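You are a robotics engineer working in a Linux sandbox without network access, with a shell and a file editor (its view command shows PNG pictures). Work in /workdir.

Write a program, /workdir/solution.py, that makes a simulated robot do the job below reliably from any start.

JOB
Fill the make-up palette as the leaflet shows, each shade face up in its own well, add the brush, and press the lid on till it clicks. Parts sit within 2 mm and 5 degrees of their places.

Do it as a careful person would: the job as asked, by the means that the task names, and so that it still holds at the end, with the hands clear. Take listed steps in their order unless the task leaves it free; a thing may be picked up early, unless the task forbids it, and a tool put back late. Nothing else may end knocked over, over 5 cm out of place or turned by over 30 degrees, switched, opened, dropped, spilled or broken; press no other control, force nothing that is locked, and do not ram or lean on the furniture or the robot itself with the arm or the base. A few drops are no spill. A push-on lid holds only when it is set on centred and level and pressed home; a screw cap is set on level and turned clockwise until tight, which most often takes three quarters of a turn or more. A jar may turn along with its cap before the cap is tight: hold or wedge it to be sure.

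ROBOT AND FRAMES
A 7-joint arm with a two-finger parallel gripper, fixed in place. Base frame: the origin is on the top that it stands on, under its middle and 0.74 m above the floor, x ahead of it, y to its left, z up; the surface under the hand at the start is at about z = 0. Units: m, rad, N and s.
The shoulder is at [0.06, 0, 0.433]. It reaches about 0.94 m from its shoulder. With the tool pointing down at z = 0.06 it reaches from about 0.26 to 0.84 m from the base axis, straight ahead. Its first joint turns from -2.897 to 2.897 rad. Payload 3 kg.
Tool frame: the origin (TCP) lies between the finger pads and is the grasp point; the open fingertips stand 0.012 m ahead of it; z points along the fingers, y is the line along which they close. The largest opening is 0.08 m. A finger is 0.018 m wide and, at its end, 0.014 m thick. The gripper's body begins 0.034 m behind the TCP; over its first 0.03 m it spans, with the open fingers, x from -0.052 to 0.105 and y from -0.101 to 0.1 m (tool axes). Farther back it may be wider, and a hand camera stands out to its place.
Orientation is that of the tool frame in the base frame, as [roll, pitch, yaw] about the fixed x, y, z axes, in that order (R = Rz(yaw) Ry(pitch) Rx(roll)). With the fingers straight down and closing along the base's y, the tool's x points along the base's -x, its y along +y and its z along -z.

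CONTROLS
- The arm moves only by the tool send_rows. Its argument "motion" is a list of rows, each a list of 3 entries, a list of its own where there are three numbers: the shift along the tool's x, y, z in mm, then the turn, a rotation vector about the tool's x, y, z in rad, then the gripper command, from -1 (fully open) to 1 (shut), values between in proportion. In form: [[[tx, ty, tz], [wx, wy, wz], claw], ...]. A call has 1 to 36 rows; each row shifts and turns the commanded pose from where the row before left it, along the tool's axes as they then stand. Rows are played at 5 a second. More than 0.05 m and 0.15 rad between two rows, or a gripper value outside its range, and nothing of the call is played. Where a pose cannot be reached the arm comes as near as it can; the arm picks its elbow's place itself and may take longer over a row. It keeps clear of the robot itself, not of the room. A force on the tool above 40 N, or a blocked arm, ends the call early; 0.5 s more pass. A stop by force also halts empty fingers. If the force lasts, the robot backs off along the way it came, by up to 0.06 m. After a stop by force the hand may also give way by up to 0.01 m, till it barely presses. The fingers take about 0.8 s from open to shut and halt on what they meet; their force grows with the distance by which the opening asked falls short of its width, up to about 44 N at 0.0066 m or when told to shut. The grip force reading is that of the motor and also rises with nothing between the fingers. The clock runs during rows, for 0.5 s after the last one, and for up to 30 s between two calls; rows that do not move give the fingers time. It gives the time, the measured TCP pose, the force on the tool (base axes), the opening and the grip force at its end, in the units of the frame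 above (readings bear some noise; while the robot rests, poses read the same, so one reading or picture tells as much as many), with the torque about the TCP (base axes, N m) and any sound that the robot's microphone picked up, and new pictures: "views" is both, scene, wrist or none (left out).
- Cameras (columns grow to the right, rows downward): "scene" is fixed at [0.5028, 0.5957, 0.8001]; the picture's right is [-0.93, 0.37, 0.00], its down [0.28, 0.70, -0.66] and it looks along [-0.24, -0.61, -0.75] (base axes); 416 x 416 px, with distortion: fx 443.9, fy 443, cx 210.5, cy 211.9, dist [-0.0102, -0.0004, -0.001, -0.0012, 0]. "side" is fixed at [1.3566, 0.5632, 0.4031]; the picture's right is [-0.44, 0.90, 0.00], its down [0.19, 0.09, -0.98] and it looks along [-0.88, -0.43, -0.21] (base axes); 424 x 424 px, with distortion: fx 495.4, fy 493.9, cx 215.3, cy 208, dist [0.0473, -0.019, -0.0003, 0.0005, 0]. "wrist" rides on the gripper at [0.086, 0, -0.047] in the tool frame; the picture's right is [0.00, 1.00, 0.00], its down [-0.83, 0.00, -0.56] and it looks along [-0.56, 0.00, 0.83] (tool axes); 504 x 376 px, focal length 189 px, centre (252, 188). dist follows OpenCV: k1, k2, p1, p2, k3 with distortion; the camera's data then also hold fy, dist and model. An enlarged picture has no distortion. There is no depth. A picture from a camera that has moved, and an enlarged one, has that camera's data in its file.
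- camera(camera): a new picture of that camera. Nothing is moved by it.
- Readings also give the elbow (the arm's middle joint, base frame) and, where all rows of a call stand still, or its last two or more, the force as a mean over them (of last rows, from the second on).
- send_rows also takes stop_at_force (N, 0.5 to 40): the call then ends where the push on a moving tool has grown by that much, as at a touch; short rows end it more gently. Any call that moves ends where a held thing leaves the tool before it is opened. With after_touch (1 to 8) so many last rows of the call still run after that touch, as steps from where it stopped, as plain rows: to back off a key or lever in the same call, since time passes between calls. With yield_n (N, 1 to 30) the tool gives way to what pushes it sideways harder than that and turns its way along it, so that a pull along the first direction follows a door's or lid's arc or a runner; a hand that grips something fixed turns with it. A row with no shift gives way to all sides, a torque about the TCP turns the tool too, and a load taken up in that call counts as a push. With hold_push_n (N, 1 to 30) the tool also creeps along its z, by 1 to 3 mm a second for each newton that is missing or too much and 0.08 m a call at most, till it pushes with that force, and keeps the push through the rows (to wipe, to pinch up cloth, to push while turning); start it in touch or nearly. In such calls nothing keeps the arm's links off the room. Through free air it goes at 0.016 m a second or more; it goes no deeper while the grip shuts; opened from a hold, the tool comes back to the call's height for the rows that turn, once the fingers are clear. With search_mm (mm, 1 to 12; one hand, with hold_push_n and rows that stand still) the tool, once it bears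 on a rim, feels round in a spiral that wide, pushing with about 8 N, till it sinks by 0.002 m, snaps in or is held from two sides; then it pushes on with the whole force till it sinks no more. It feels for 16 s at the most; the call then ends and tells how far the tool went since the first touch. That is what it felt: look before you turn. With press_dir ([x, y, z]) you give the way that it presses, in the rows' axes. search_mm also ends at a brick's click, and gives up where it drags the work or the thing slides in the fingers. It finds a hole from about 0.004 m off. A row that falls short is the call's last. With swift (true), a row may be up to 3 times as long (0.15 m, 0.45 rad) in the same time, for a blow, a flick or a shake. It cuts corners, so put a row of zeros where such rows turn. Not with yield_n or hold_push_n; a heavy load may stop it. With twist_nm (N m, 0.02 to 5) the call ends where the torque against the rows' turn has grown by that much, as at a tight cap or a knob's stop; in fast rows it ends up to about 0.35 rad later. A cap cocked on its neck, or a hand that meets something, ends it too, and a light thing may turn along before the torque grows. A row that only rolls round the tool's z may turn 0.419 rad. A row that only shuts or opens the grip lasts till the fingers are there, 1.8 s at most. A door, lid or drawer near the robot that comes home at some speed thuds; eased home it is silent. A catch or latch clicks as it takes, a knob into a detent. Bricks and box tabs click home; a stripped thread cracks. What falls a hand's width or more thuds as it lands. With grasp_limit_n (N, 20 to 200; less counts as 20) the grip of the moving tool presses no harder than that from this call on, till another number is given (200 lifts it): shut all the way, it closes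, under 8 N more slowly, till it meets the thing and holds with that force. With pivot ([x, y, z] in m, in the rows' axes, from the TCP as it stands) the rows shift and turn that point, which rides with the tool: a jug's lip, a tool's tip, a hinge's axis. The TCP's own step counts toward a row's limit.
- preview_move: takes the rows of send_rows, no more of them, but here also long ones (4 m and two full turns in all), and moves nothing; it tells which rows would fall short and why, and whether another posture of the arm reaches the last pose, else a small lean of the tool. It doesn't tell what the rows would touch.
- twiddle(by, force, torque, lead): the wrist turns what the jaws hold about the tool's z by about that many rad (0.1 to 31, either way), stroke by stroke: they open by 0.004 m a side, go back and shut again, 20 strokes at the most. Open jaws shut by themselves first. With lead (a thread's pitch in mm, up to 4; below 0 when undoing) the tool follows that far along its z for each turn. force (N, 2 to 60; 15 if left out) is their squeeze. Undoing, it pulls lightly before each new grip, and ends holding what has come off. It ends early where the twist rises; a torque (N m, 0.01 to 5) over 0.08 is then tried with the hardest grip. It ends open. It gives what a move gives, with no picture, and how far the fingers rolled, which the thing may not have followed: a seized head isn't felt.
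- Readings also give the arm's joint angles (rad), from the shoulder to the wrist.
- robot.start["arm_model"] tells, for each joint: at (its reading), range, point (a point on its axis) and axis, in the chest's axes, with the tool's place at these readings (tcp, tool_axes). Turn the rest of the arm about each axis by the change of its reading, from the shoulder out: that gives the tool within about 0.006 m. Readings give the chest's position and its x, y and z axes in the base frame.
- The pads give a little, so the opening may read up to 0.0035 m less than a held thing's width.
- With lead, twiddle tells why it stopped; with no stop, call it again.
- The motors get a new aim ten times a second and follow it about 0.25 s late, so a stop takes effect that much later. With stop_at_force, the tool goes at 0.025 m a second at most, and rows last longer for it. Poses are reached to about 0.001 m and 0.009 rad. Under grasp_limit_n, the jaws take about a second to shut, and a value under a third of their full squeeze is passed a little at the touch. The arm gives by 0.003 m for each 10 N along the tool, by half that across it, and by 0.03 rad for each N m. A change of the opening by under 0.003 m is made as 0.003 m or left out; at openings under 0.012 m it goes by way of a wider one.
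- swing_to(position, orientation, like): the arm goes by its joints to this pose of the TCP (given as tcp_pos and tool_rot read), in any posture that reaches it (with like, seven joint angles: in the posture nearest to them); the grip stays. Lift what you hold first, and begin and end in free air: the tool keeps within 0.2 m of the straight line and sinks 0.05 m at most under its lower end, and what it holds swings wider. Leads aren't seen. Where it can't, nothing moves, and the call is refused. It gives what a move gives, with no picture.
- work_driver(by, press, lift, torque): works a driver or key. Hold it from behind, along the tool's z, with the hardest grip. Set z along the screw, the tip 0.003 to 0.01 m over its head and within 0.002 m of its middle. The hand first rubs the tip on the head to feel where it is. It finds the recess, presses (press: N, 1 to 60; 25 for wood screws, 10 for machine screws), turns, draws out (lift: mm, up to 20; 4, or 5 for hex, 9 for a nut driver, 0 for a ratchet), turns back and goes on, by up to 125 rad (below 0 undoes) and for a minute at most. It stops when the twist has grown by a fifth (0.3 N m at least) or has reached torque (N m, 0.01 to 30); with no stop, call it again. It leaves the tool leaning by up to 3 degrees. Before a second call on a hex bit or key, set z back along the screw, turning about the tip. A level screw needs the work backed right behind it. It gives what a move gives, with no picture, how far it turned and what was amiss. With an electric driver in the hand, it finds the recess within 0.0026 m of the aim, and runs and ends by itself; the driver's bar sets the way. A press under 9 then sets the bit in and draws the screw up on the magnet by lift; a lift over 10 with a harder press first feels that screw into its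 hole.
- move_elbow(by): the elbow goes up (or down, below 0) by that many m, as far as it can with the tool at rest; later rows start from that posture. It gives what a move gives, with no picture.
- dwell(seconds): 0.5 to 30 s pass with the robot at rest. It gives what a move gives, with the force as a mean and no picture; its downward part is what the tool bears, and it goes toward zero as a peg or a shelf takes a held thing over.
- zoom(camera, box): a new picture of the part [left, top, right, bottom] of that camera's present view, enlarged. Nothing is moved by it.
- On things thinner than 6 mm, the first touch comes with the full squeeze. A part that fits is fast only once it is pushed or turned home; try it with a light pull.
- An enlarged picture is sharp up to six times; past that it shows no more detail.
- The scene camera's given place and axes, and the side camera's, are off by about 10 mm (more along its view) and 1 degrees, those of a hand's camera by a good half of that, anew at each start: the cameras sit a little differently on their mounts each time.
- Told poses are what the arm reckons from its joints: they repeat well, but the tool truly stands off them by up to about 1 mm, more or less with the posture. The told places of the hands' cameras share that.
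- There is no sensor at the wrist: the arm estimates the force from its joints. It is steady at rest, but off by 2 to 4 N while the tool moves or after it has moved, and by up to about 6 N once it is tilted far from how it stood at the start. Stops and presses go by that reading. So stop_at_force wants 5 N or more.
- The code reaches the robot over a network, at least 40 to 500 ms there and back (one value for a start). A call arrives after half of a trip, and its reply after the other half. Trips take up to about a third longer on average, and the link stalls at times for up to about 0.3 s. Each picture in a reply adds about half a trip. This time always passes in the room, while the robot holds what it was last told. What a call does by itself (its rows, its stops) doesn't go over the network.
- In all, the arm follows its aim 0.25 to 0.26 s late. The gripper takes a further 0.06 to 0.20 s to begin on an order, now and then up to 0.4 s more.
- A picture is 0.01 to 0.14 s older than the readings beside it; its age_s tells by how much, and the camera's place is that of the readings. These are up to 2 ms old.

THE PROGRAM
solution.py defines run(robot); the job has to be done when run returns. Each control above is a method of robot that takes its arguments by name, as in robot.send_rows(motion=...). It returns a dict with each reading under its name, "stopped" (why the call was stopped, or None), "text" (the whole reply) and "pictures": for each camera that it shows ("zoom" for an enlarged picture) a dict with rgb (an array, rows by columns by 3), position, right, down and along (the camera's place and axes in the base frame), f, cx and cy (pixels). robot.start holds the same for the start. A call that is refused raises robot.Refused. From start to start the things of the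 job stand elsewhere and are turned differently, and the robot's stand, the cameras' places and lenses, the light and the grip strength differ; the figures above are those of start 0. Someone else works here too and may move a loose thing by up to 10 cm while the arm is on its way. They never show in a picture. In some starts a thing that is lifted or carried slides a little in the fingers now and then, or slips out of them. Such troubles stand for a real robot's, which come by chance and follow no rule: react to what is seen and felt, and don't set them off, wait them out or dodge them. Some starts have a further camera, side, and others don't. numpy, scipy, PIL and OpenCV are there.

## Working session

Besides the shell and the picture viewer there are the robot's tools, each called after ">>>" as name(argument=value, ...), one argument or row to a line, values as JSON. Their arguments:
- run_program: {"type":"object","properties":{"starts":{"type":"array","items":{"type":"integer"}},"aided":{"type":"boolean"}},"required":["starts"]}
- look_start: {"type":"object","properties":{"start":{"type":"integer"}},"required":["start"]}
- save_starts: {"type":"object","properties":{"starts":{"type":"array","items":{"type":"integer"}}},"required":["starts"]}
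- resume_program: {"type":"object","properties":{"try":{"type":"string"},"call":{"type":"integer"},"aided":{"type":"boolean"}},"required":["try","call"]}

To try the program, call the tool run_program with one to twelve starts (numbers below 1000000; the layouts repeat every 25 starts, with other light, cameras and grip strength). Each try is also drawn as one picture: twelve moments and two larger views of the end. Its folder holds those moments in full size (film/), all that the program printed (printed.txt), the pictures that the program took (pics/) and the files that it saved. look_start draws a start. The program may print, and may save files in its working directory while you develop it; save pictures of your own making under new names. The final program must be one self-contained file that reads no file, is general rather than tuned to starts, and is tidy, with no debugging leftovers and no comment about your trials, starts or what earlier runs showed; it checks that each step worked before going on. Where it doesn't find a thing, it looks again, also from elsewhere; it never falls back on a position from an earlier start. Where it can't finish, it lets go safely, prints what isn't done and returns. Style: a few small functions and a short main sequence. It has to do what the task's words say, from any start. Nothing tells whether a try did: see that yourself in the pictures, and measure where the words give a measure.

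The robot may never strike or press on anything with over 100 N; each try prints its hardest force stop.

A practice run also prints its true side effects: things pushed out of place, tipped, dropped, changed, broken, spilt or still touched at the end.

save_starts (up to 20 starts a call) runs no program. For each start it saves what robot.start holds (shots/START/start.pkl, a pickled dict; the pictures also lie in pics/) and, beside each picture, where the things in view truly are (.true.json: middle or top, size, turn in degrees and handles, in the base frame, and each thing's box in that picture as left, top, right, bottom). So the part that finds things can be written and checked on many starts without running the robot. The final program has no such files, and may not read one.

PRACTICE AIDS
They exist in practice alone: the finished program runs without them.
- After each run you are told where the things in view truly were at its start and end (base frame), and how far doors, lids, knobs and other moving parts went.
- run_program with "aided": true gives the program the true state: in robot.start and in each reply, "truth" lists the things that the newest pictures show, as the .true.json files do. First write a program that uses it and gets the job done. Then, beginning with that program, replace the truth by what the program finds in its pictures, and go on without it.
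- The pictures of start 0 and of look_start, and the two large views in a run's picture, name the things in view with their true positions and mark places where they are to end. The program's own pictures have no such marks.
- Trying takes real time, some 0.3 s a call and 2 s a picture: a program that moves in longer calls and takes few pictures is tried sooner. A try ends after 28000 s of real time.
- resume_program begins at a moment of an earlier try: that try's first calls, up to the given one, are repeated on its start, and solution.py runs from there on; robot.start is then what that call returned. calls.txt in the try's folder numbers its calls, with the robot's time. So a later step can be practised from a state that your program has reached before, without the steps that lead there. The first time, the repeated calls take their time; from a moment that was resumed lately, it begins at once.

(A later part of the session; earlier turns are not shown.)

```bash
cd /workdir && cat src/a_core.py src/b_vision.py
```

```text
"""Fills the make-up palette as its leaflet shows, adds the brush and presses the lid on.

Places are given in the case's frame: origin on the table under the middle of the case,
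x toward the brush slot, y toward the leaflet, z up. Units are m and rad.
"""
from contextlib import suppress
from copy import copy
from dataclasses import dataclass, field
from functools import cache
from itertools import product

import cv2
import numpy as np
from scipy.ndimage import map_coordinates, maximum_filter
from scipy.optimize import least_squares
from scipy.spatial.transform import Rotation

AHEAD, LEFT, UP = np.eye(3)

# The work place.
BOARD = (-0.365, 0.365, -0.130, 0.210)
BOARD_TOP, CASE_TOP = 0.018, 0.032
CASE = (-0.117, 0.117, -0.074, 0.074)

# The leaflet's steps in their order, each with the middle of its well.
PLAN = {
    "white": (-0.085, 0.044), "gold": (-0.041, 0.044), "orange": (0.003, 0.044),
    "pink": (-0.085, 0.0), "purple": (-0.041, 0.0), "brown": (0.003, 0.0),
    "teal": (-0.085, -0.044), "blue": (-0.041, -0.044), "black": (0.003, -0.044),
    "berry": (0.055, 0.033), "peach": (0.055, -0.033), "brush": (0.097, 0.0),
}
BLUSHERS = ("berry", "peach")
WELL_RADIUS, SQUARE_WELL, SLOT = 0.01535, 0.02347, (0.0066, 0.0569)

# The robot, in its base frame, and its hand, in the tool frame.
SHOULDER = np.array([0.06, 0.0, 0.433])
FINGERTIP = 0.012


class Trouble(Exception):
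    """A step did not work; the text says why."""


# ---------------------------------------------------------------- geometry

def turn(vector):
    return Rotation.from_rotvec(vector).as_matrix()


def turn_between(start, end):
    """The rotation vector, in the axes of start, that leads to end."""
    return Rotation.from_matrix(start.T @ end).as_rotvec()


def unit(v):
    return v / (np.linalg.norm(v, axis=-1, keepdims=True) + 1e-12)


def tipping(a, b):
    """The shortest rotation vector that takes direction a to direction b."""
    axis = np.cross(a, b)
    if np.linalg.norm(axis) < 1e-9:
        axis = np.array([1e-9, 0.0, 0.0])
    return np.arctan2(np.linalg.norm(axis), a @ b) * axis / np.linalg.norm(axis)


def cheapest(*options):
    """The option whose first item, its cost, is least."""
    return min(options, key=lambda option: option[0])


def wrap(angle, middle=0.0, period=2 * np.pi):
    return middle + (angle - middle + period / 2) % period - period / 2


def angle(a, b):
    return np.arccos(np.clip(a @ b, -1, 1))


def heading(v):
    return np.arctan2(v[1], v[0])


def tool_axes(yaw, pitch=0.0, roll=0.0):
    """Fingers down and the camera looking toward yaw; a positive pitch raises the camera."""
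    return turn(yaw * UP) @ np.diag([-1.0, 1, -1]) @ turn([0, pitch, 0]) @ turn([roll, 0, 0])


@dataclass
class Pose:
    p: np.ndarray
    R: np.ndarray = field(default_factory=lambda: np.eye(3))

    def __call__(self, points):
        return np.asarray(points) @ self.R.T + self.p

    def __mul__(self, other):
        if isinstance(other, Solid):
            return Solid(self * other.pose, other.half, other.round)
        return Pose(self(other.p), self.R @ other.R)

    @property
    def inverse(self):
        return Pose(-self.R.T @ self.p, self.R.T)

    @property
    def tilt(self):
        return np.arccos(np.clip(self.R[2, 2], -1, 1))

    def moved(self, shift, spin=(0.0, 0.0, 0.0)):
        return Pose(self.p + shift, turn(spin) @ self.R)


@dataclass
class Solid:
    """A box, or a cylinder about its z, with these half sizes."""
    pose: Pose
    half: np.ndarray
    round: bool = False

    def distance(self, points):
        x, y, z = np.abs((points - self.pose.p) @ self.pose.R).T
        if self.round:
            x, y = np.hypot(x, y), 0 * y
        q = np.array([x - self.half[0], y - self.half[1], z - self.half[2]])
        return np.sqrt(np.square(np.maximum(q, 0)).sum(0)) + np.minimum(q.max(0), 0)

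    def reach(self, direction):
        """How far it reaches in a direction."""
        own = np.abs(direction @ self.pose.R) * self.half
        return self.pose.p @ direction + own[2] + (np.hypot(*own[:2]) if self.round else own[:2].sum())

    def hides(self, points, eye):
        start = self.pose.inverse(eye)
        ray = self.pose.inverse(points) - start + 1e-12
        a, b = (-self.half - start) / ray, (self.half - start) / ray
        enters, leaves = np.minimum(a, b).max(-1), np.maximum(a, b).min(-1)
        return (enters > 0) & (enters < np.minimum(leaves, 1))


def box(x, y, z):
    """The solid that spans these ranges."""
    ranges = np.sort([x, y, z])
    return Solid(Pose(ranges.mean(1)), np.ptp(ranges, axis=1) / 2)


def disc(radius, half_height):
    return Solid(Pose(np.zeros(3)), np.array([radius, radius, half_height]), round=True)


def ring(radius, z=0.0, count=48):
    """Points of a circle and their outward directions."""
    a = np.linspace(0, 2 * np.pi, count, endpoint=False)
    out = np.c_[np.cos(a), np.sin(a), 0 * a]
    return out * radius + z * UP, out


def frame(half_x, half_y, z=0.0, gap=0.003, trim=0.002):
    """Points along the sides of a rectangle and their outward directions."""
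    points, out = [], []
    for (across, along), axis, sign in product([(half_x, half_y)], (0, 1), (-1, 1)):
        if axis:
            across, along = along, across
        t = np.linspace(trim - along, along - trim, max(int(2 * along / gap), 4))
        side = np.zeros((len(t), 3))
        side[:, axis], side[:, 1 - axis], side[:, 2] = sign * across, t, z
        points.append(side)
        out.append(np.tile(sign * np.eye(3)[axis], (len(t), 1)))
    return np.vstack(points), np.vstack(out)


def block(x, y, z, gap=1.0):
    """A grid of points that fills the box with these ranges."""
    ticks = [np.linspace(*r, int(abs(r[1] - r[0]) / gap) + 2) for r in (x, y, z)]
    return np.stack(np.meshgrid(*ticks), -1).reshape(-1, 3)


# ---------------------------------------------------------------- pictures

class Picture:
    """A picture with the pose of its camera (right, down, along)."""

    def __init__(self, data, camera):
        self.rgb, self.camera = data["rgb"], camera
        self.f, self.centre = data["f"], np.array([data["cx"], data["cy"]]) - 0.5
        self.size = np.array(self.rgb.shape[1::-1])
        self.smooth = cv2.GaussianBlur(self.rgb.astype(np.float32), (0, 0), 0.8)
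        self.in_the_way = []

    def project(self, points, camera=None):
        q = (camera or self.camera).inverse(points)
        return self.f * q[..., :2] / np.maximum(q[..., 2:], 1e-3) + self.centre

    def on_plane(self, pixels, z):
        rays = np.insert((np.asarray(pixels) - self.centre) / self.f, 2, 1.0, axis=-1)
        rays = rays @ self.camera.R.T
        return self.camera.p + rays * (z - self.camera.p[2]) / rays[..., 2:]

    def shows(self, points, margin=3):
        pixels = self.project(points)
        seen = np.all((pixels > margin) & (pixels < self.size - 1 - margin), axis=-1)
        for solid in self.in_the_way:
            seen &= ~solid.hides(points, self.camera.p)
        return seen

    def colours(self, pixels):
        at = [pixels[..., 1], pixels[..., 0]]
        return np.stack([map_coordinates(self.smooth[..., k], at, order=1, mode="nearest")
                         for k in range(self.smooth.shape[2])], -1)

    def behind(self, *solids):
        """The same picture with more things in the way."""
        other = copy(self)
        other.in_the_way = [*self.in_the_way, *solids]
        return other

    def weighed(self, known, seen, spread):
        """Weighs a point as known, to within spread, against the point as seen, with little sense of depth."""
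        ray, prior = unit(known - self.camera.p), np.diag(np.square(spread))
        noise = 0.0002 ** 2 * np.eye(3) + 0.002 ** 2 * np.outer(ray, ray)
        return known + prior @ np.linalg.solve(prior + noise, seen - known)

    def seen_from(self, frame):
        """The same picture with its camera given in another frame."""
        other = copy(self)
        other.camera = frame.inverse * self.camera
        other.in_the_way = [frame.inverse * solid for solid in self.in_the_way]
        return other

    def yellowness(self):
        """The same picture with one channel in which gold stands out."""
        other = copy(self)
        other.smooth = np.maximum(20 + 100 * np.log((self.smooth[..., 1:2] + 8) / (self.smooth[..., 2:] + 8)), 0)
        return other

    def from_above(self, area, z, step):
        """The plane at height z as a map (columns along x, rows along y), and what is in view."""
        x, y = np.meshgrid(np.arange(*area[:2], step), np.arange(*area[2:], step))
        points = np.dstack([x, y, 0 * x + z])
        pixels = self.project(points).astype(np.float32)
        flat = cv2.remap(self.smooth, pixels, None, cv2.INTER_LINEAR, borderMode=cv2.BORDER_REPLICATE)
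        return flat.reshape(*x.shape, -1), self.shows(points)


def told_camera(data):
    axes = np.c_[data["right"], data["down"], data["along"]]
    return Pose(np.array(data["position"], float), Rotation.from_matrix(axes).as_matrix())


def told_tool(reply):
    return Pose(np.array(reply["tcp_pos"]), Rotation.from_euler("xyz", reply["tool_rot"]).as_matrix())


# ---------------------------------------------------------------- the arm

def rows_along(poses, claw):
    return [[list(a.R.T @ (b.p - a.p) * 1000), list(turn_between(a.R, b.R)), float(claw)]
            for a, b in zip(poses, poses[1:])]


def straight(a, b, step=0.04, step_turn=0.13):
    """The poses after a on the straight way to b."""
    spin = turn_between(a.R, b.R)
    count = int(max(np.linalg.norm(b.p - a.p) / step, np.linalg.norm(spin) / step_turn)) + 1
    return [Pose(a.p + (b.p - a.p) * t, a.R @ turn(spin * t)) for t in np.arange(1, count + 1) / count]


def through(corners, step):
    """The poses after the first corner on the way through the others."""
    return [pose for a, b in zip(corners, corners[1:]) if np.any(a.p != b.p) for pose in straight(a, b, step)]


def to_polar(pose):
    """Bearing, radius, height, yaw and lean of a tool pose as seen from the shoulder."""
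    offset = pose.p - SHOULDER
    R = turn(-heading(offset) * UP) @ pose.R
    lean = tipping(-UP, R[:, 2])
    yaw = wrap(heading(-(turn(-lean) @ R)[:, 0]), np.pi / 4)
    return np.array([heading(offset), np.hypot(*offset[:2]), pose.p[2], yaw, *lean[:2]])


def from_polar(values):
    bearing, radius, z, yaw, *lean = values
    swing = turn(bearing * UP)
    return Pose(swing @ [radius, 0, z] + [SHOULDER[0], 0, 0], swing @ turn([*lean, 0]) @ tool_axes(yaw))


class Arm:
    """The robot, moved and asked for pictures in the case's frame."""

    def __init__(self, robot):
        self.robot, self.reply, self.claw = robot, robot.start, -1.0
        self.base, self.heard = Pose(np.zeros(3)), ""
        self.lens = robot.start["pictures"]["wrist"]
        self.told_mount = told_tool(robot.start).inverse * told_camera(self.lens)
        self.mount_error = Pose(np.zeros(3))
        self.commanded = told_tool(robot.start)

    @property
    def pose(self):
        return self.base * told_tool(self.reply)

    @property
    def mount(self):
        return self.told_mount * self.mount_error

    @property
    def opening(self):
        return self.reply["opening"]

    def send(self, rows, **options):
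        """Plays the rows and notes what was heard; returns why they were stopped, or None."""
        for first in range(0, len(rows), 36):
            self.reply = self.robot.send_rows(motion=rows[first:first + 36], **options)
            self.heard += str(self.reply.get("heard", ""))
            log_reply(self.reply)
            if self.reply["stopped"]:
                break
        return self.reply["stopped"]

    def follow(self, poses, **options):
        """Moves through the poses. Rows start from the commanded pose, which the arm reaches only roughly."""
        stopped = self.send(rows_along([self.base * self.commanded, *poses], self.claw), **options)
        self.commanded = self.base.inverse * poses[-1]
        self.catch_up(bool(stopped))
        return stopped

    def catch_up(self, fully=True):
        """Draws the commanded pose toward the measured one; all the way if they are far apart."""
        measured = told_tool(self.reply)
        shift, spin = measured.p - self.commanded.p, self.commanded.R @ turn_between(self.commanded.R, measured.R)
        share = 1.0 if fully or np.linalg.norm(shift) + 0.05 * np.linalg.norm(spin) > 0.002 else 0.25
        self.commanded = self.commanded.moved(share * shift, share * spin)

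    def go(self, goal, step=0.03, **options):
        return self.follow(straight(self.pose, goal, step), **options)

    def set_jaws(self, opening, **options):
        self.claw = float(np.clip(1 - opening / 0.04, -1, 1))
        self.follow([self.base * self.commanded] * 2, **options)

    def press_down(self, force):
        self.follow([self.base * self.commanded] * 8, hold_push_n=force, press_dir=list(-self.pose.R[2]))
        self.catch_up()

    @property
    def twisted(self):
        """Whether the elbow has swung far to the side or the wrist has flipped over."""
        return abs(self.reply["joint angles"][2]) > 0.8 or abs(self.reply["joint angles"][4]) > 1.5

    def untwist(self):
        """Swings the arm back to its upright posture, with the tool where it is."""
        bearing, _, _, yaw, *_ = to_polar(told_tool(self.reply))
        log('   untwist', np.array(self.reply["joint angles"]), self.reply["t"])
        with suppress(self.robot.Refused):
            self.reply = self.robot.swing_to(position=list(self.reply["tcp_pos"]), orientation=list(self.reply["tool_rot"]),
                                             like=[bearing, 0.0, 0.0, 2.5, 0.0, 0.6, -yaw])
        self.catch_up()
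        log('        ->', np.array(self.reply["joint angles"]), self.reply["t"], self.reply["stopped"])

    def route(self, goal, height):
        """The poses of a way to goal that swings round the robot at that height or above."""
        ends = [to_polar(self.base.inverse * pose) for pose in (self.pose, goal)]
        raised = [np.array(end) for end in ends]
        if np.linalg.norm(goal.p - self.pose.p) + 0.1 * abs(ends[0][3] - ends[1][3]) > 0.03:
            for values in raised:
                nearest = 0.33 + 0.2 * max(-values[5], 0)
                values[1:3] = np.clip(values[1], nearest, 0.72), max(values[2], height)
        stops, poses = [ends[0], *raised, ends[1]], []
        for a, b in zip(stops, stops[1:]):
            d = np.abs(b - a)
            shift = np.linalg.norm([d[0] * max(a[1], b[1]), d[1], d[2]])
            spin = np.hypot(abs((b - a)[[0, 3]].sum()), np.hypot(*d[4:]) + d[0] * np.hypot(*a[4:]))
            count = int(np.ceil(max(shift / 0.04, spin / 0.115) - 1e-6))
            poses += [self.base * from_polar(a + (b - a) * (k + 1) / count) for k in range(count)]
        return poses or [goal]

    def can_follow(self, poses):
        stride = len(poses) // 34 + 1
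        kept = poses[::-1][::stride][::-1]
        reply = self.robot.preview_move(motion=rows_along([self.pose, *kept], self.claw))
        log_preview(reply)
        return "fall short" not in reply["text"]

    def picture(self, at=None, zoom=1.0):
        """A picture by the hand's camera, enlarged round the point at."""
        if at is None:
            data = self.robot.camera(camera="wrist")["pictures"]["wrist"]
        else:
            whole = Picture(self.lens, self.pose * self.mount)
            half = whole.size / zoom / 2
            middle = np.clip(whole.project(at), half, whole.size - half)
            box = [float(v) for v in (*(middle - half), *(middle + half))]
            data = self.robot.zoom(camera="wrist", box=box)["pictures"]["zoom"]
        return Picture(data, self.base * told_camera(data) * self.mount_error)


# ---------------------------------------------------------------- finding outlines in pictures
# An outline is a function of the eye's place in a thing's own frame. It gives the points of the
# edges that are seen from there and their directions, with the plainer side of each on its left.

def edge_maps(picture, area, z, step):
    """For each of twelve directions, a map of how clearly an edge crosses it in the plane at z."""
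    flat, seen = picture.from_above(area, z, step)
    blurred = cv2.GaussianBlur(np.log(flat + 25), (0, 0), 0.7)
    dx, dy = (cv2.Sobel(blurred, cv2.CV_32F, *order, scale=1 / 8).reshape(flat.shape) for order in ((1, 0), (0, 1)))
    slopes = [np.linalg.norm(np.cos(a) * dx + np.sin(a) * dy, axis=2) for a in np.arange(12) * np.pi / 12]
    clear = [np.maximum(slopes[k] - 1.5 * slopes[k - 6], 0) * seen for k in range(12)]
    return [np.float32(c / (c + 0.025)) for c in clear]


def match(picture, outline, poses, reach, step):
    """Slides the outline of each pose over the level plane, by up to reach.

    Gives a map of the best scores and a function that gives the pose behind a cell of that map."""
    middle = np.mean([pose.p for pose in poses], axis=0)
    shapes = []
    for pose in poses:
        points, tangents = outline(pose.inverse(picture.camera.p))
        a, b = (picture.on_plane(picture.project(pose(q)), middle[2]) for q in (points, points + 1e-4 * tangents))
        direction = np.round(heading((b - a).T) / np.pi * 12 + 6).astype(int) % 12
        shapes.append(np.c_[np.round((a - middle)[:, :2] / step).astype(int), direction])
    slide, pad = int(reach / step), min(max(np.abs(shape[:, :2]).max() for shape in shapes), 400)
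    half = (slide + pad) * step
    maps = edge_maps(picture, (middle[0] - half, middle[0] + half + step / 2,
                               middle[1] - half, middle[1] + half + step / 2), middle[2], step)
    scores = np.ones((len(poses), 2 * slide + 1, 2 * slide + 1), np.float32)
    for score, shape in zip(scores, shapes):
        shape = np.clip(shape, -pad, pad) + [pad, pad, 0]
        sector = (shape[:, 2] - np.bincount(shape[:, 2]).argmax() + 1) % 12 // 3
        groups = [shape[sector == k] for k in range(4) if np.sum(sector == k) > 3]
        for group in groups:
            score *= sum(maps[k][y:y + 2 * slide + 1, x:x + 2 * slide + 1] for x, y, k in group) / len(group)
        score **= 1 / len(groups)
    return scores, lambda k, row, column: poses[k].moved(np.array([column - slide, row - slide, 0]) * step)


def best_matches(pictures, outline, poses, reach, step, count=1):
    """The count poses that match best, each slid to its best place, with their scores."""
    scores, pose_at = match(pictures[0], outline, poses, reach, step)
    for picture in pictures[1:]:
        scores += maximum_filter(match(picture, outline, poses, reach, step)[0], (1, 5, 5))
    best = scores.max((1, 2)) / len(pictures)
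    return [(best[k], pose_at(k, *np.unravel_index(scores[k].argmax(), scores[k].shape)))
            for k in np.argsort(-best)[:count]]


def find_edges(picture, points, tangents, reach):
    """Looks across each point, from its plain side on, for the first strong edge.

    Gives its pixel, the normal there and its strength."""
    pixels = picture.project(points)
    along = picture.project(points + 0.0004 * tangents) - pixels
    normals = unit(along)[:, ::-1] * [-1, 1]
    reach = max(reach * picture.f / np.linalg.norm(points.mean(0) - picture.camera.p), 1.5)
    steps = np.arange(-reach - 0.5, reach + 0.51, 0.25)
    profile = np.mean([picture.colours((pixels + k * along)[:, None] + steps[:, None] * normals[:, None])
                       for k in range(-2, 3)], axis=0)
    slope = np.linalg.norm(profile[:, 4:] - profile[:, :-4], axis=2) / np.sqrt(profile.shape[2])
    before, middle, after = slope[:, :-2], slope[:, 1:-1], slope[:, 2:]
    peaks = (middle > before) & (middle >= after) & (middle > 0.35 * slope.max(1, keepdims=True))
    first = np.arange(len(points)), peaks.argmax(1)
    shift = 0.5 * (after - before)[first] / np.maximum((2 * middle - before - after)[first], 1e-6)
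    offsets = steps[3:][first[1]] + 0.25 * np.clip(shift, -0.5, 0.5)
    return pixels + offsets[:, None] * normals, normals, middle[first] * peaks.any(1)


def fit(pictures, outline, start, spread, reaches):
    """Fits a pose to the edges near its outline; spread is how far its six values may be off.

    Each camera but the last may shift a little. Gives the pose and how well the edges bear it
    out, from 0 to 1."""
    spread = np.r_[spread, [0.0002] * 3 * (len(pictures) - 1)]
    x, prior, support = 0 * spread, 1 / np.square(spread), 0.0

    def poses(x):
        return [start.moved(x[:3] + shift, x[3:6]) for shift in (*x[6:].reshape(-1, 3), 0)]

    def misses(x):
        return np.concatenate([np.sum((picture.project(pose(points)) - found) * normals, 1)
                               for pose, (picture, points, found, normals, _) in zip(poses(x), seen)])

    for reach in reaches:
        seen = []
        for picture, pose in zip(pictures, poses(x)):
            points, tangents = outline(pose.inverse(picture.camera.p))
            free = picture.shows(pose(points))
            if free.sum() < 8:
                return pose, 0.0
            points, tangents = points[free], tangents[free]
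            seen.append((picture, points, *find_edges(picture, pose(points), tangents @ pose.R.T, reach)))
        strength = np.concatenate([view[-1] for view in seen])
        trust = strength ** 2 / (strength ** 2 + 2)
        width = reach * picture.f / np.linalg.norm(pose.p - picture.camera.p)
        for scale in np.maximum(width * np.array([1, 0.5, 0.25, 0.15]), 0.5):
            miss = misses(x)
            slopes = np.transpose([(misses(x + d) - miss) / 1e-6 for d in np.eye(len(x)) * 1e-6])
            weight = trust / (1 + (miss / scale) ** 2)
            x = x - np.linalg.solve(slopes.T * weight @ slopes + np.diag(prior), slopes.T @ (weight * miss) + prior * x)
        support = np.mean(trust / (1 + (misses(x) / 0.8) ** 4))
    return poses(x)[-1], support


def fixed_outline(*pieces):
    """An outline that looks the same from everywhere, from points and the ways off their plain sides."""
    points, outward = (np.vstack(part) for part in zip(*pieces))
    return lambda eye: (points, np.cross(UP, outward))
```

```bash
cd /workdir && cat src/c_parts.py src/d_room.py src/e_case.py
```

```text
# ---------------------------------------------------------------- the parts

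FERRULE = np.array([0.0148, 0.0373])  # where it begins and ends along the brush


def pan_outline(loop, face, bottom, wall):
    """The outline of a pan; its face, its bottom and the foot of its wall are each a size and a height."""
    face, bottom, (foot, out), (top, _) = loop(*face), loop(*bottom), loop(*wall), loop(wall[0], face[1])

    def outline(eye):
        facing = np.sum((eye - foot) * out, 1) > 0
        along = np.cross(UP, out[facing])
        if eye[2] > 0:
            pieces = [(face[0], np.cross(UP, face[1])), (foot[facing], along)]
        else:
            pieces = [(bottom[0], np.cross(bottom[1], UP)), (foot[facing], along), (top[facing], -along)]
        for sign in (-1, 1) if loop is ring else ():
            last = np.flatnonzero(facing & ~np.roll(facing, sign))
            pieces += [(foot[last] * t + top[last] * (1 - t), np.tile(-sign * UP, (len(last), 1)))
                       for t in (0.2, 0.4, 0.6, 0.8)]
        return tuple(np.vstack(part) for part in zip(*pieces))
    return outline


def square(half, z):
    return frame(half, half, z)


BLUSHER_FACE = square(0.02225, 0.0053)


def brush_outline(eye):
    """The brush's two sides, the ends of its ferrule and its own two ends."""
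    toward = unit(eye * [0, 1, 1])
    side = np.cross(toward, AHEAD)
    pieces = [(x * AHEAD + sign * 0.006 * side, -sign * AHEAD)
              for x in np.arange(-0.052, 0.025, 0.004) for sign in (-1, 1)]
    for x, radius in zip(FERRULE, (0.006, 0.0055)):
        pieces += [(x * AHEAD + radius * (np.cos(a) * toward + np.sin(a) * side),
                    np.cos(a) * side - np.sin(a) * toward) for a in np.linspace(-0.9, 0.9, 7)]
    pieces += [(sign * 0.0562 * AHEAD + y * side, sign * side) for sign in (-1, 1) for y in (-0.001, 0.001)]
    return tuple(np.array(part) for part in zip(*pieces))


def lid_outline():
    """Both edges of the lid's gold line, about the middle of its knob."""
    inner, outer = (frame(0.1083 + d, 0.0653 + d, -0.008, gap=0.006, trim=0.004) for d in (-0.0012, 0.0012))
    return fixed_outline(inner, (outer[0], -outer[1]))


def lying(tilts, yaws, spins=(0,)):
    """The axes of a thing that is spun about its own z, tilted and turned, all in degrees."""
    return [Rotation.from_euler("ZYZ", [yaw, tilt, spin], degrees=True).as_matrix()
            for tilt, spin in product(tilts, spins) for yaw in (yaws if tilt % 180 else [0])]


@dataclass(eq=False)
class Kind:
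    """A sort of part. Its frame lies where it is gripped, with z out of its face."""
    shades: dict     # its names, each with the log ratios red / green and blue / green, against the case's
    outline: object
    solids: list     # the first is what the fingers take
    turns: range     # the turns, in degrees, that leave it as it is
    grips: list      # where the hand may take it: from which direction, in degrees, and how far off its middle
    bite: float      # how much of its height the pads must cover
    seat: float      # its height in its place
    lies: list       # the ways in which it may lie
    span: float      # how wide a picture of it has to be

    @property
    def half(self):
        return self.solids[0].half

    def width(self, hold):
        """How wide it is between the fingers."""
        return round(2 * self.solids[0].reach(hold.R[1]), 4)

    def shown_in(self, picture):
        return picture.yellowness() if self is LID else picture

    def rise(self, axes):
        """How far its middle stands over its lowest point."""
        return max(solid.reach(-axes[2]) for solid in self.solids)


PAN = Kind(
    {"white": (-0.05, 0.02), "gold": (0.15, -0.8), "orange": (0.57, -0.56), "pink": (0.41, 0.21),
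     "purple": (0.33, 0.67), "brown": (0.25, -0.18), "teal": (-1.0, 0.02), "blue": (-0.38, 0.64),
     "black": (-0.05, 0.02)},
    pan_outline(ring, (0.0142, 0.0053), (0.014, -0.0053), (0.015, -0.0043)), [disc(0.015, 0.0053)],
    turns=range(0, 360, 10), grips=[(0, 0.0)], bite=0.0048, seat=0.0323,
    lies=lying((0, 20, 40, 52, 64, 78, 90, 180), range(0, 360, 15)), span=0.034)
BLUSHER = Kind(
    {"berry": (0.94, 0.24), "peach": (0.19, -0.16)},
    pan_outline(square, (0.02225, 0.0053), (0.022, -0.0053), (0.0229, -0.0046)),
    [box((-0.023, 0.023), (-0.023, 0.023), (-0.0053, 0.0053))],
    turns=range(0, 360, 90), grips=[(0, 0.0), (0, -0.009), (0, 0.009), (45, 0.0)], bite=0.0048, seat=0.0323,
    lies=lying((0,), (), range(0, 90, 5)) + lying((20, 36), range(0, 360, 90), range(0, 90, 6)), span=0.068)
BRUSH = Kind(
    {"brush": (0.2, -0.7)}, brush_outline, [box((-0.056, 0.056), (-0.006, 0.006), (-0.006, 0.006))],
    turns=range(1), grips=list(product((0, 180), (0.0, -0.012, 0.012, -0.024, 0.024, -0.04))), bite=0.0078, seat=0.033,
    lies=lying((0,), (), range(0, 360, 3)), span=0.12)
LID = Kind(
    {"lid": (0.2, -0.7)}, lid_outline(),
    [disc(0.011, 0.008), box((-0.1165, 0.1165), (-0.0735, 0.0735), (-0.028, -0.008))],
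    turns=range(0, 360, 180), grips=list(product(range(0, 180, 15), [0.0])), bite=0.009, seat=0.054,
    lies=lying((0,), (), range(0, 180, 2)), span=0.26)
KINDS = (LID, BRUSH, BLUSHER, PAN)


@dataclass(eq=False)
class Part:
    kind: Kind
    pose: Pose
    name: object = None  # None while its face is hidden
    placed: bool = False

    @property
    def solids(self):
        return [self.pose * solid for solid in self.kind.solids]

    @property
    def goal(self):
        yaw = np.pi / 2 if self.kind is BRUSH else 0.0
        return Pose(np.array([*PLAN.get(self.name, (0, 0)), self.kind.seat]), turn(yaw * UP))


# ---------------------------------------------------------------- moving clear of things

FIXTURES = [
    box((-2, 2), (-2, 2), (-1, 0)),
    box(BOARD[:2], BOARD[2:], (0, BOARD_TOP)),
    box(CASE[:2], CASE[2:], (0, CASE_TOP)),
    box((-0.0705, 0.0705), (-0.0815, 0.0815), (0, 0.026)),
    box((-0.1245, 0.1245), (-0.045, 0.045), (0, 0.026)),
    box((-0.039, -0.031), (0.126, 0.153), (0, 0.026)),
    box((0.031, 0.039), (0.126, 0.153), (0, 0.026)),
]
LEAFLET = Pose(np.array([0, 0.226, 0]), turn([0.95, 0, 0])) * box((-0.3, 0.26), (0, 0.335), (-0.1, 0))
WALL, SHELF = box((-2, 2), (0.41, 1), (0, 2)), box((-2, 2), (0.18, 1), (0.62, 2))
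CLUTTER = [box((-1, -0.435), (-0.16, 0.1), (0, 0.03)), box((-1, -0.48), (-0.16, 0.1), (0, 0.07))]
ROBOT = [box((-0.23, 0.15), (-0.132, 0.218), (0.067, 0.103)), Pose(np.array([0.06, 0, 0.35])) * disc(0.1, 0.25),
         disc(0.12, 0.065)]

# The hand's body, its camera and its flange, with a margin, and sections of a finger (z, half width, thickness).
CAMERA_PROFILE = ((0.04, -0.064), (0.056, -0.058), (0.073, -0.052), (0.084, -0.044), (0.095, -0.0365),
                  (0.101, -0.046), (0.1065, -0.056), (0.09, -0.073))
FINGER = ((FINGERTIP, 0.009, 0.014), (0.003, 0.009, 0.0145), (-0.005, 0.0105, 0.0155), (-0.013, 0.0105, 0.021),
          (-0.021, 0.0105, 0.026), (-0.028, 0.0105, 0.026))
HAND_BODY = np.vstack([
    block((-0.021, 0.021), (-0.103, 0.103), (-0.0325, -0.0325), 0.015),
    block((-0.033, 0.033), (-0.103, 0.103), (-0.1, -0.055), 0.024),
    block((-0.0535, -0.04), (-0.02, 0.02), (-0.098, -0.056), 0.021),
    *[block((x, x), (-0.02, 0.02), (z, z), 0.021) for x, z in CAMERA_PROFILE],
    *[ring(0.053, z, 16)[0] for z in (-0.11, -0.15, -0.2)],
])


def backed(tool, distance):
    return tool.moved(-distance * tool.R[:, 2])


def raised(tool, height):
    return tool.moved(height * UP)


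def fingers(opening, margin=0.0):
    """The pads and the links behind them, in the tool frame."""
    return [box((-wide - margin, wide + margin), (side * (opening / 2 - margin), side * (opening / 2 + thick + margin)),
                (back, front + margin))
            for side in (-1, 1) for wide, thick, back, front in ((0.009, 0.014, -0.006, FINGERTIP),
                                                                 (0.011, 0.026, -0.034, -0.006))]


def points_of(solids, gap):
    points = []
    for solid in solids:
        grid = block(*np.c_[-solid.half, solid.half], gap)
        if solid.round:
            grid[:, :2] /= np.maximum(np.hypot(*grid.T[:2]) / solid.half[0], 1)[:, None]
        points.append(solid.pose(grid))
    return np.vstack(points)


@cache
def hand_points(opening):
    sections = [block((-wide, wide), (side * opening / 2, side * (opening / 2 + thick)), (z, z), 0.003 if z > 0.01 else 0.008)
                for side in (-1, 1) for z, wide, thick in FINGER]
    return np.unique(np.vstack([*sections, HAND_BODY]), axis=0)


class Room:
    """The arm, the parts that are known and what else stands in the way."""

    def __init__(self, robot):
        self.arm, self.parts, self.case_colour = Arm(robot), [], None
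        self.held = None  # the part in the hand, with its pose in the tool frame
        self.failed = []  # tool poses that did not work
        self.case_shift = Pose(np.zeros(3))  # the case has some play between its guides

    def named(self, name):
        return next((part for part in self.parts if part.name == name), None)

    def solids(self, without=None):
        return [*FIXTURES, LEAFLET, WALL, *CLUTTER, *[self.arm.base * solid for solid in ROBOT],
                *[solid for part in self.parts if part is not without for solid in part.solids]]

    def screens(self):
        """The fixed things that may hide a part."""
        return [Pose(-0.003 * UP) * FIXTURES[1], LEAFLET, *[self.arm.base * solid for solid in ROBOT]]

    def wrist(self, tool):
        """About where the arm's last bend lies."""
        along = tool.R[:, 2]
        top = tool.p - 0.207 * along
        toward_elbow = (self.arm.base(SHOULDER) - top) / 2 + 0.25 * UP
        return top + 0.088 * unit(toward_elbow - toward_elbow @ along * along)

    def strain(self, tool):
        """How awkward a pose is for the arm, from 0 to infinite."""
        shoulder, wrist = self.arm.base(SHOULDER), self.wrist(tool)
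        outward = tool.p - 0.207 * tool.R[:, 2] - shoulder
        near, far = np.hypot(*outward[:2]), np.linalg.norm(wrist - shoulder)
        twist = abs(wrap(heading(tool.R[:, 1]) - heading(outward) - 0.75 * np.pi))
        if near < 0.185 or not 0.17 < far < 0.71 or twist > 2.7 or wrist[2] < 0.12:
            return np.inf
        excess = np.maximum([0.27 - near, 0.205 - near, 0.245 - far, far - 0.66, twist - 1.8, twist], 0)
        return excess @ [4, 30, 15, 6, 0.3, 0.01]

    def clearance(self, tool, points, solids, enough=-np.inf):
        """How far these points of the tool and the wrist stay from the solids, up to 0.02 m."""
        points, wrist = tool(points), self.wrist(tool)
        least = min(solid.distance(wrist) for solid in (LEAFLET, WALL, SHELF)) - 0.1
        for solid in solids:
            if least > enough and np.abs(tool.p - solid.pose.p).max() < 0.2 + 2 * solid.half.max():
                least = min(least, solid.distance(points).min())
        return min(least, 0.02)

    def moving_points(self):
        """Points of the hand and of what it holds, in the tool frame."""
        held = [points_of(self.held.solids, 0.015)] if self.held else []
        return np.vstack([hand_points(self.arm.opening), *held])

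    def clear_route(self, goal, onward):
        """The poses of a low way to goal that the arm can take and go on from, or None."""
        points, solids = self.moving_points(), self.solids()
        start, end = (self.clearance(pose, points, solids) for pose in (self.arm.pose, goal))
        overlap, best = np.inf, None
        for height in (0.08, 0.11, 0.17, 0.24, 0.32) if end > 0.001 else ():
            route = self.arm.route(goal, height)
            gaps = np.array([self.clearance(pose, points, solids) for pose in route])
            if gaps.min() > min(start, end, 0.018) - 0.003:
                overlap, best = cheapest((overlap, best), (np.maximum(-gaps, 0).sum(), route))
            if overlap == 0:
                break
        log('      no clear route' if not best else '      route', start, end, overlap) if overlap else None
        return best if best and self.arm.can_follow([*best, *onward]) else None

    def travel(self, goals, onward=()):
        """Goes to the first of the goals that the arm can reach; tells whether there was one."""
        for goal in goals[:12]:
            route = self.clear_route(goal, onward)
            log('   visit', goal.p, 'ok' if route else 'no')
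            if route:
                stopped = self.arm.follow(route)
                log('      q', np.array(self.arm.reply["joint angles"]))
                if stopped:
                    raise Trouble(f"the arm was stopped on its way ({stopped})")
                return True
        return False

    def untwist(self):
        """Takes the hand to free air and brings the arm back to its upright posture."""
        bearing, _, _, yaw, *_ = to_polar(self.arm.base.inverse * self.arm.pose)
        if not self.travel([self.arm.base * from_polar([bearing, 0.36, z, yaw, 0, 0]) for z in (0.22, 0.3)]):
            self.arm.go(raised(self.arm.pose, max(0.2 - self.arm.pose.p[2], 0)))
        self.arm.untwist()

    def visit(self, goals, onward=()):
        """Travels to one of the goals, from an upright posture if need be."""
        if self.arm.twisted and not self.held:
            self.untwist()
        if self.travel(goals, onward):
            return True
        if self.arm.twisted:
            self.untwist()
            return self.travel(goals, onward)
        return False

    def farther_out(self, tool, distance):
        """The pose that much farther from the robot, whose stand overhangs the board."""
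        return tool.moved(distance * unit((tool.p - self.arm.base.p) * [1, 1, 0]))

    def withdraw(self):
        """Draws the hand up and back by the way that is clearest."""
        start, points, solids, ways = self.arm.pose, self.moving_points(), self.solids(), []
        for rise, out in ((0.025, 0), (0.008, 0), (0.055, 0), (0, 0), (0.016, 0.02)):
            corners = [start, raised(start, rise), self.farther_out(raised(start, rise), out)]
            ways.append(through([*corners, backed(corners[-1], 0.055 - rise)], 0.009))
        self.arm.follow(min(ways, key=lambda way: round(sum(
            max(0.002 - self.clearance(pose, points, solids), 0) for pose in way[1:]), 3)))

    def picture(self, at, span):
        """A picture of about that height round a point, knowing what the hand and the robot hide."""
        arm = self.arm
        zoom = arm.lens["rgb"].shape[0] / arm.lens["f"] * np.linalg.norm(at - arm.pose(arm.mount.p)) / span
        picture = arm.picture(at, np.clip(zoom, 1, 6))
        picture.in_the_way = [arm.pose * solid for solid in fingers(arm.opening, 0.002)] + self.screens()
        return picture

    def look(self, at, distance, span, cost):
        """A picture of a point from where cost, a function of the direction to the camera, is least."""
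        arm, views = self.arm, []
        points, solids, around = hand_points(arm.opening), self.solids(), at + ring(0.02, count=12)[0]
        screens = [*self.screens(), Pose(-0.003 * UP) * FIXTURES[2]]
        for yaw, pitch, farther in product(np.radians(range(0, 360, 20)), (-0.4, -0.2, 0.0, 0.3, 0.55), (0.0, 0.08)):
            axes = tool_axes(yaw, pitch)
            tool = Pose(at - axes @ arm.mount((distance + farther) * UP), axes)
            eye, swing = tool(arm.mount.p), np.linalg.norm(turn_between(arm.pose.R, axes))
            price = 3 * self.strain(tool) + cost(unit(eye - at)) + 0.06 * swing + 10 * farther
            if price < np.inf and self.clearance(tool, points, solids) > 0.015:
                hidden = np.any([solid.hides(around, eye) for solid in screens], axis=0).mean()
                views.append((price + 3 * hidden, tool))
        if not self.visit([tool for _, tool in sorted(views, key=lambda view: view[0])]):
            raise Trouble("the camera could not be brought to a view")
        return self.picture(at, span)


def from_overhead(direction):
    return angle(direction, UP)


# ---------------------------------------------------------------- finding the case

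def case_outline(filled=()):
    """The rims of the empty wells and the faces in the filled ones, about the middle of the case's top."""
    face_up = PAN.seat + PAN.half[2] - CASE_TOP
    pieces = []
    for name, (x, y) in PLAN.items():
        if name not in filled:
            points, out = frame(*SLOT) if name == "brush" else square(SQUARE_WELL, 0) if name in BLUSHERS else ring(WELL_RADIUS, 0, 36)
            pieces.append((points + [x, y, 0], -out))
        elif name != "brush":
            points, out = square(0.02225, face_up) if name in BLUSHERS else ring(0.0142, face_up, 36)
            pieces.append((points + [x, y, 0], out))
    return fixed_outline(*pieces)


def log_colour(picture, points):
    """The logarithms of red / green, blue / green and green at these points."""
    red, green, blue = np.log(np.median(picture.colours(picture.project(points)), axis=0) + 8)
    return np.array([red - green, blue - green, green])


def calibrate(arm, pictures):
    """Fits the case's pose and the camera's mount to pictures of the wells from several sides.

    Gives the colour of the case, or None if too few of the pictures show it."""
    outline, top = case_outline(), Pose(CASE_TOP * UP)
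    points, views, colours = outline(None)[0][::5], [], []
    guesses = [Pose(top(lift * UP), axes) for lift in np.arange(-0.048, 0.049, 0.004)
               for axes in lying((0,), (), range(-5, 6))]
    for picture in pictures:
        picture.in_the_way = []  # Until the camera is calibrated, the case may seem to lie under the board.
        _, rough = best_matches([picture], outline, guesses, 0.05, 0.0015)[0]
        case, support = fit([picture], outline, rough, [0.01] * 3 + [0.03] * 3, (0.003, 0.003, 0.002, 0.001, 0.001))
        log('view', _, support, case.p)
        if support > 0.6:
            told = arm.base.inverse * picture.camera * arm.mount_error.inverse
            views.append((picture, told, picture.project(case(points))))
            colours.append(log_colour(picture, case(frame(0.11, 0.066)[0])))
    if len(views) < 3:
        return None

    def corrected(x):
        return Pose(np.array([x[0], x[1], 0]), turn(x[2] * UP)) * arm.base, Pose(x[3:6], turn(x[6:9]))

    def misses(x):
        base, error = corrected(x)
        out = [picture.project(top(points), (base * told * error).moved(own[:3], own[3:])) - pixels
               for (picture, told, pixels), own in zip(views, x[9:].reshape(-1, 6))]
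        return np.r_[np.ravel(out) / 0.3, x / spread]

    spread = np.r_[[0.1] * 3, 0.01, 0.01, 0.02, [0.015] * 3, ([0.0004] * 3 + [0.001] * 3) * len(views)]
    arm.base, arm.mount_error = corrected(least_squares(misses, 0 * spread, x_scale=1e-3).x)
    log('calib', arm.mount_error.p * 1e3)
    return np.mean(colours, axis=0)


def spot_case(arm, bearing):
    """Looks over the table in one direction; gives the case's rough pose in the robot's frame, or None."""
    arm.base = Pose(np.zeros(3))
    present, _, _, yaw, *_ = to_polar(arm.pose)
    arm.go(from_polar([present, 0.33, 0.3, yaw, 0, 0]))
    arm.follow(arm.route(from_polar([bearing, 0.36, 0.36, 0, 0, 0.4]), 0.3))
    guesses = [Pose(turn(bearing * UP) @ [0.35, 0, CASE_TOP], axes) for axes in lying((0,), (), range(0, 360, 3))]
    score, top = best_matches([arm.picture()], case_outline(), guesses, 0.45, 0.003)[0]
    log('spot', score, top.p, heading(top.R[:, 0]))
    return top.moved(-CASE_TOP * UP) if score > 0.37 else None


def find_case(room):
    """Finds the case, makes its frame the arm's frame and calibrates the hand's camera on it."""
    arm = room.arm
    for bearing in (0.0, 0.6, -0.6, 1.2, -1.2):
        case = spot_case(arm, bearing)
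        if not case:
            continue
        arm.base, pictures = case.inverse, []
        for yaw in heading(-arm.base(SHOULDER)) + np.array([-1.7, -0.6, 0.6, 1.7]):
            side = turn(yaw * UP) @ unit(UP + 0.5 * AHEAD)
            with suppress(Trouble):
                pictures.append(room.look(CASE_TOP * UP, 0.27, 0.3, lambda direction: 3 * angle(direction, side)))
        room.case_colour = calibrate(arm, pictures)
        if room.case_colour is not None:
            return
    raise Trouble("the case was not found")
```

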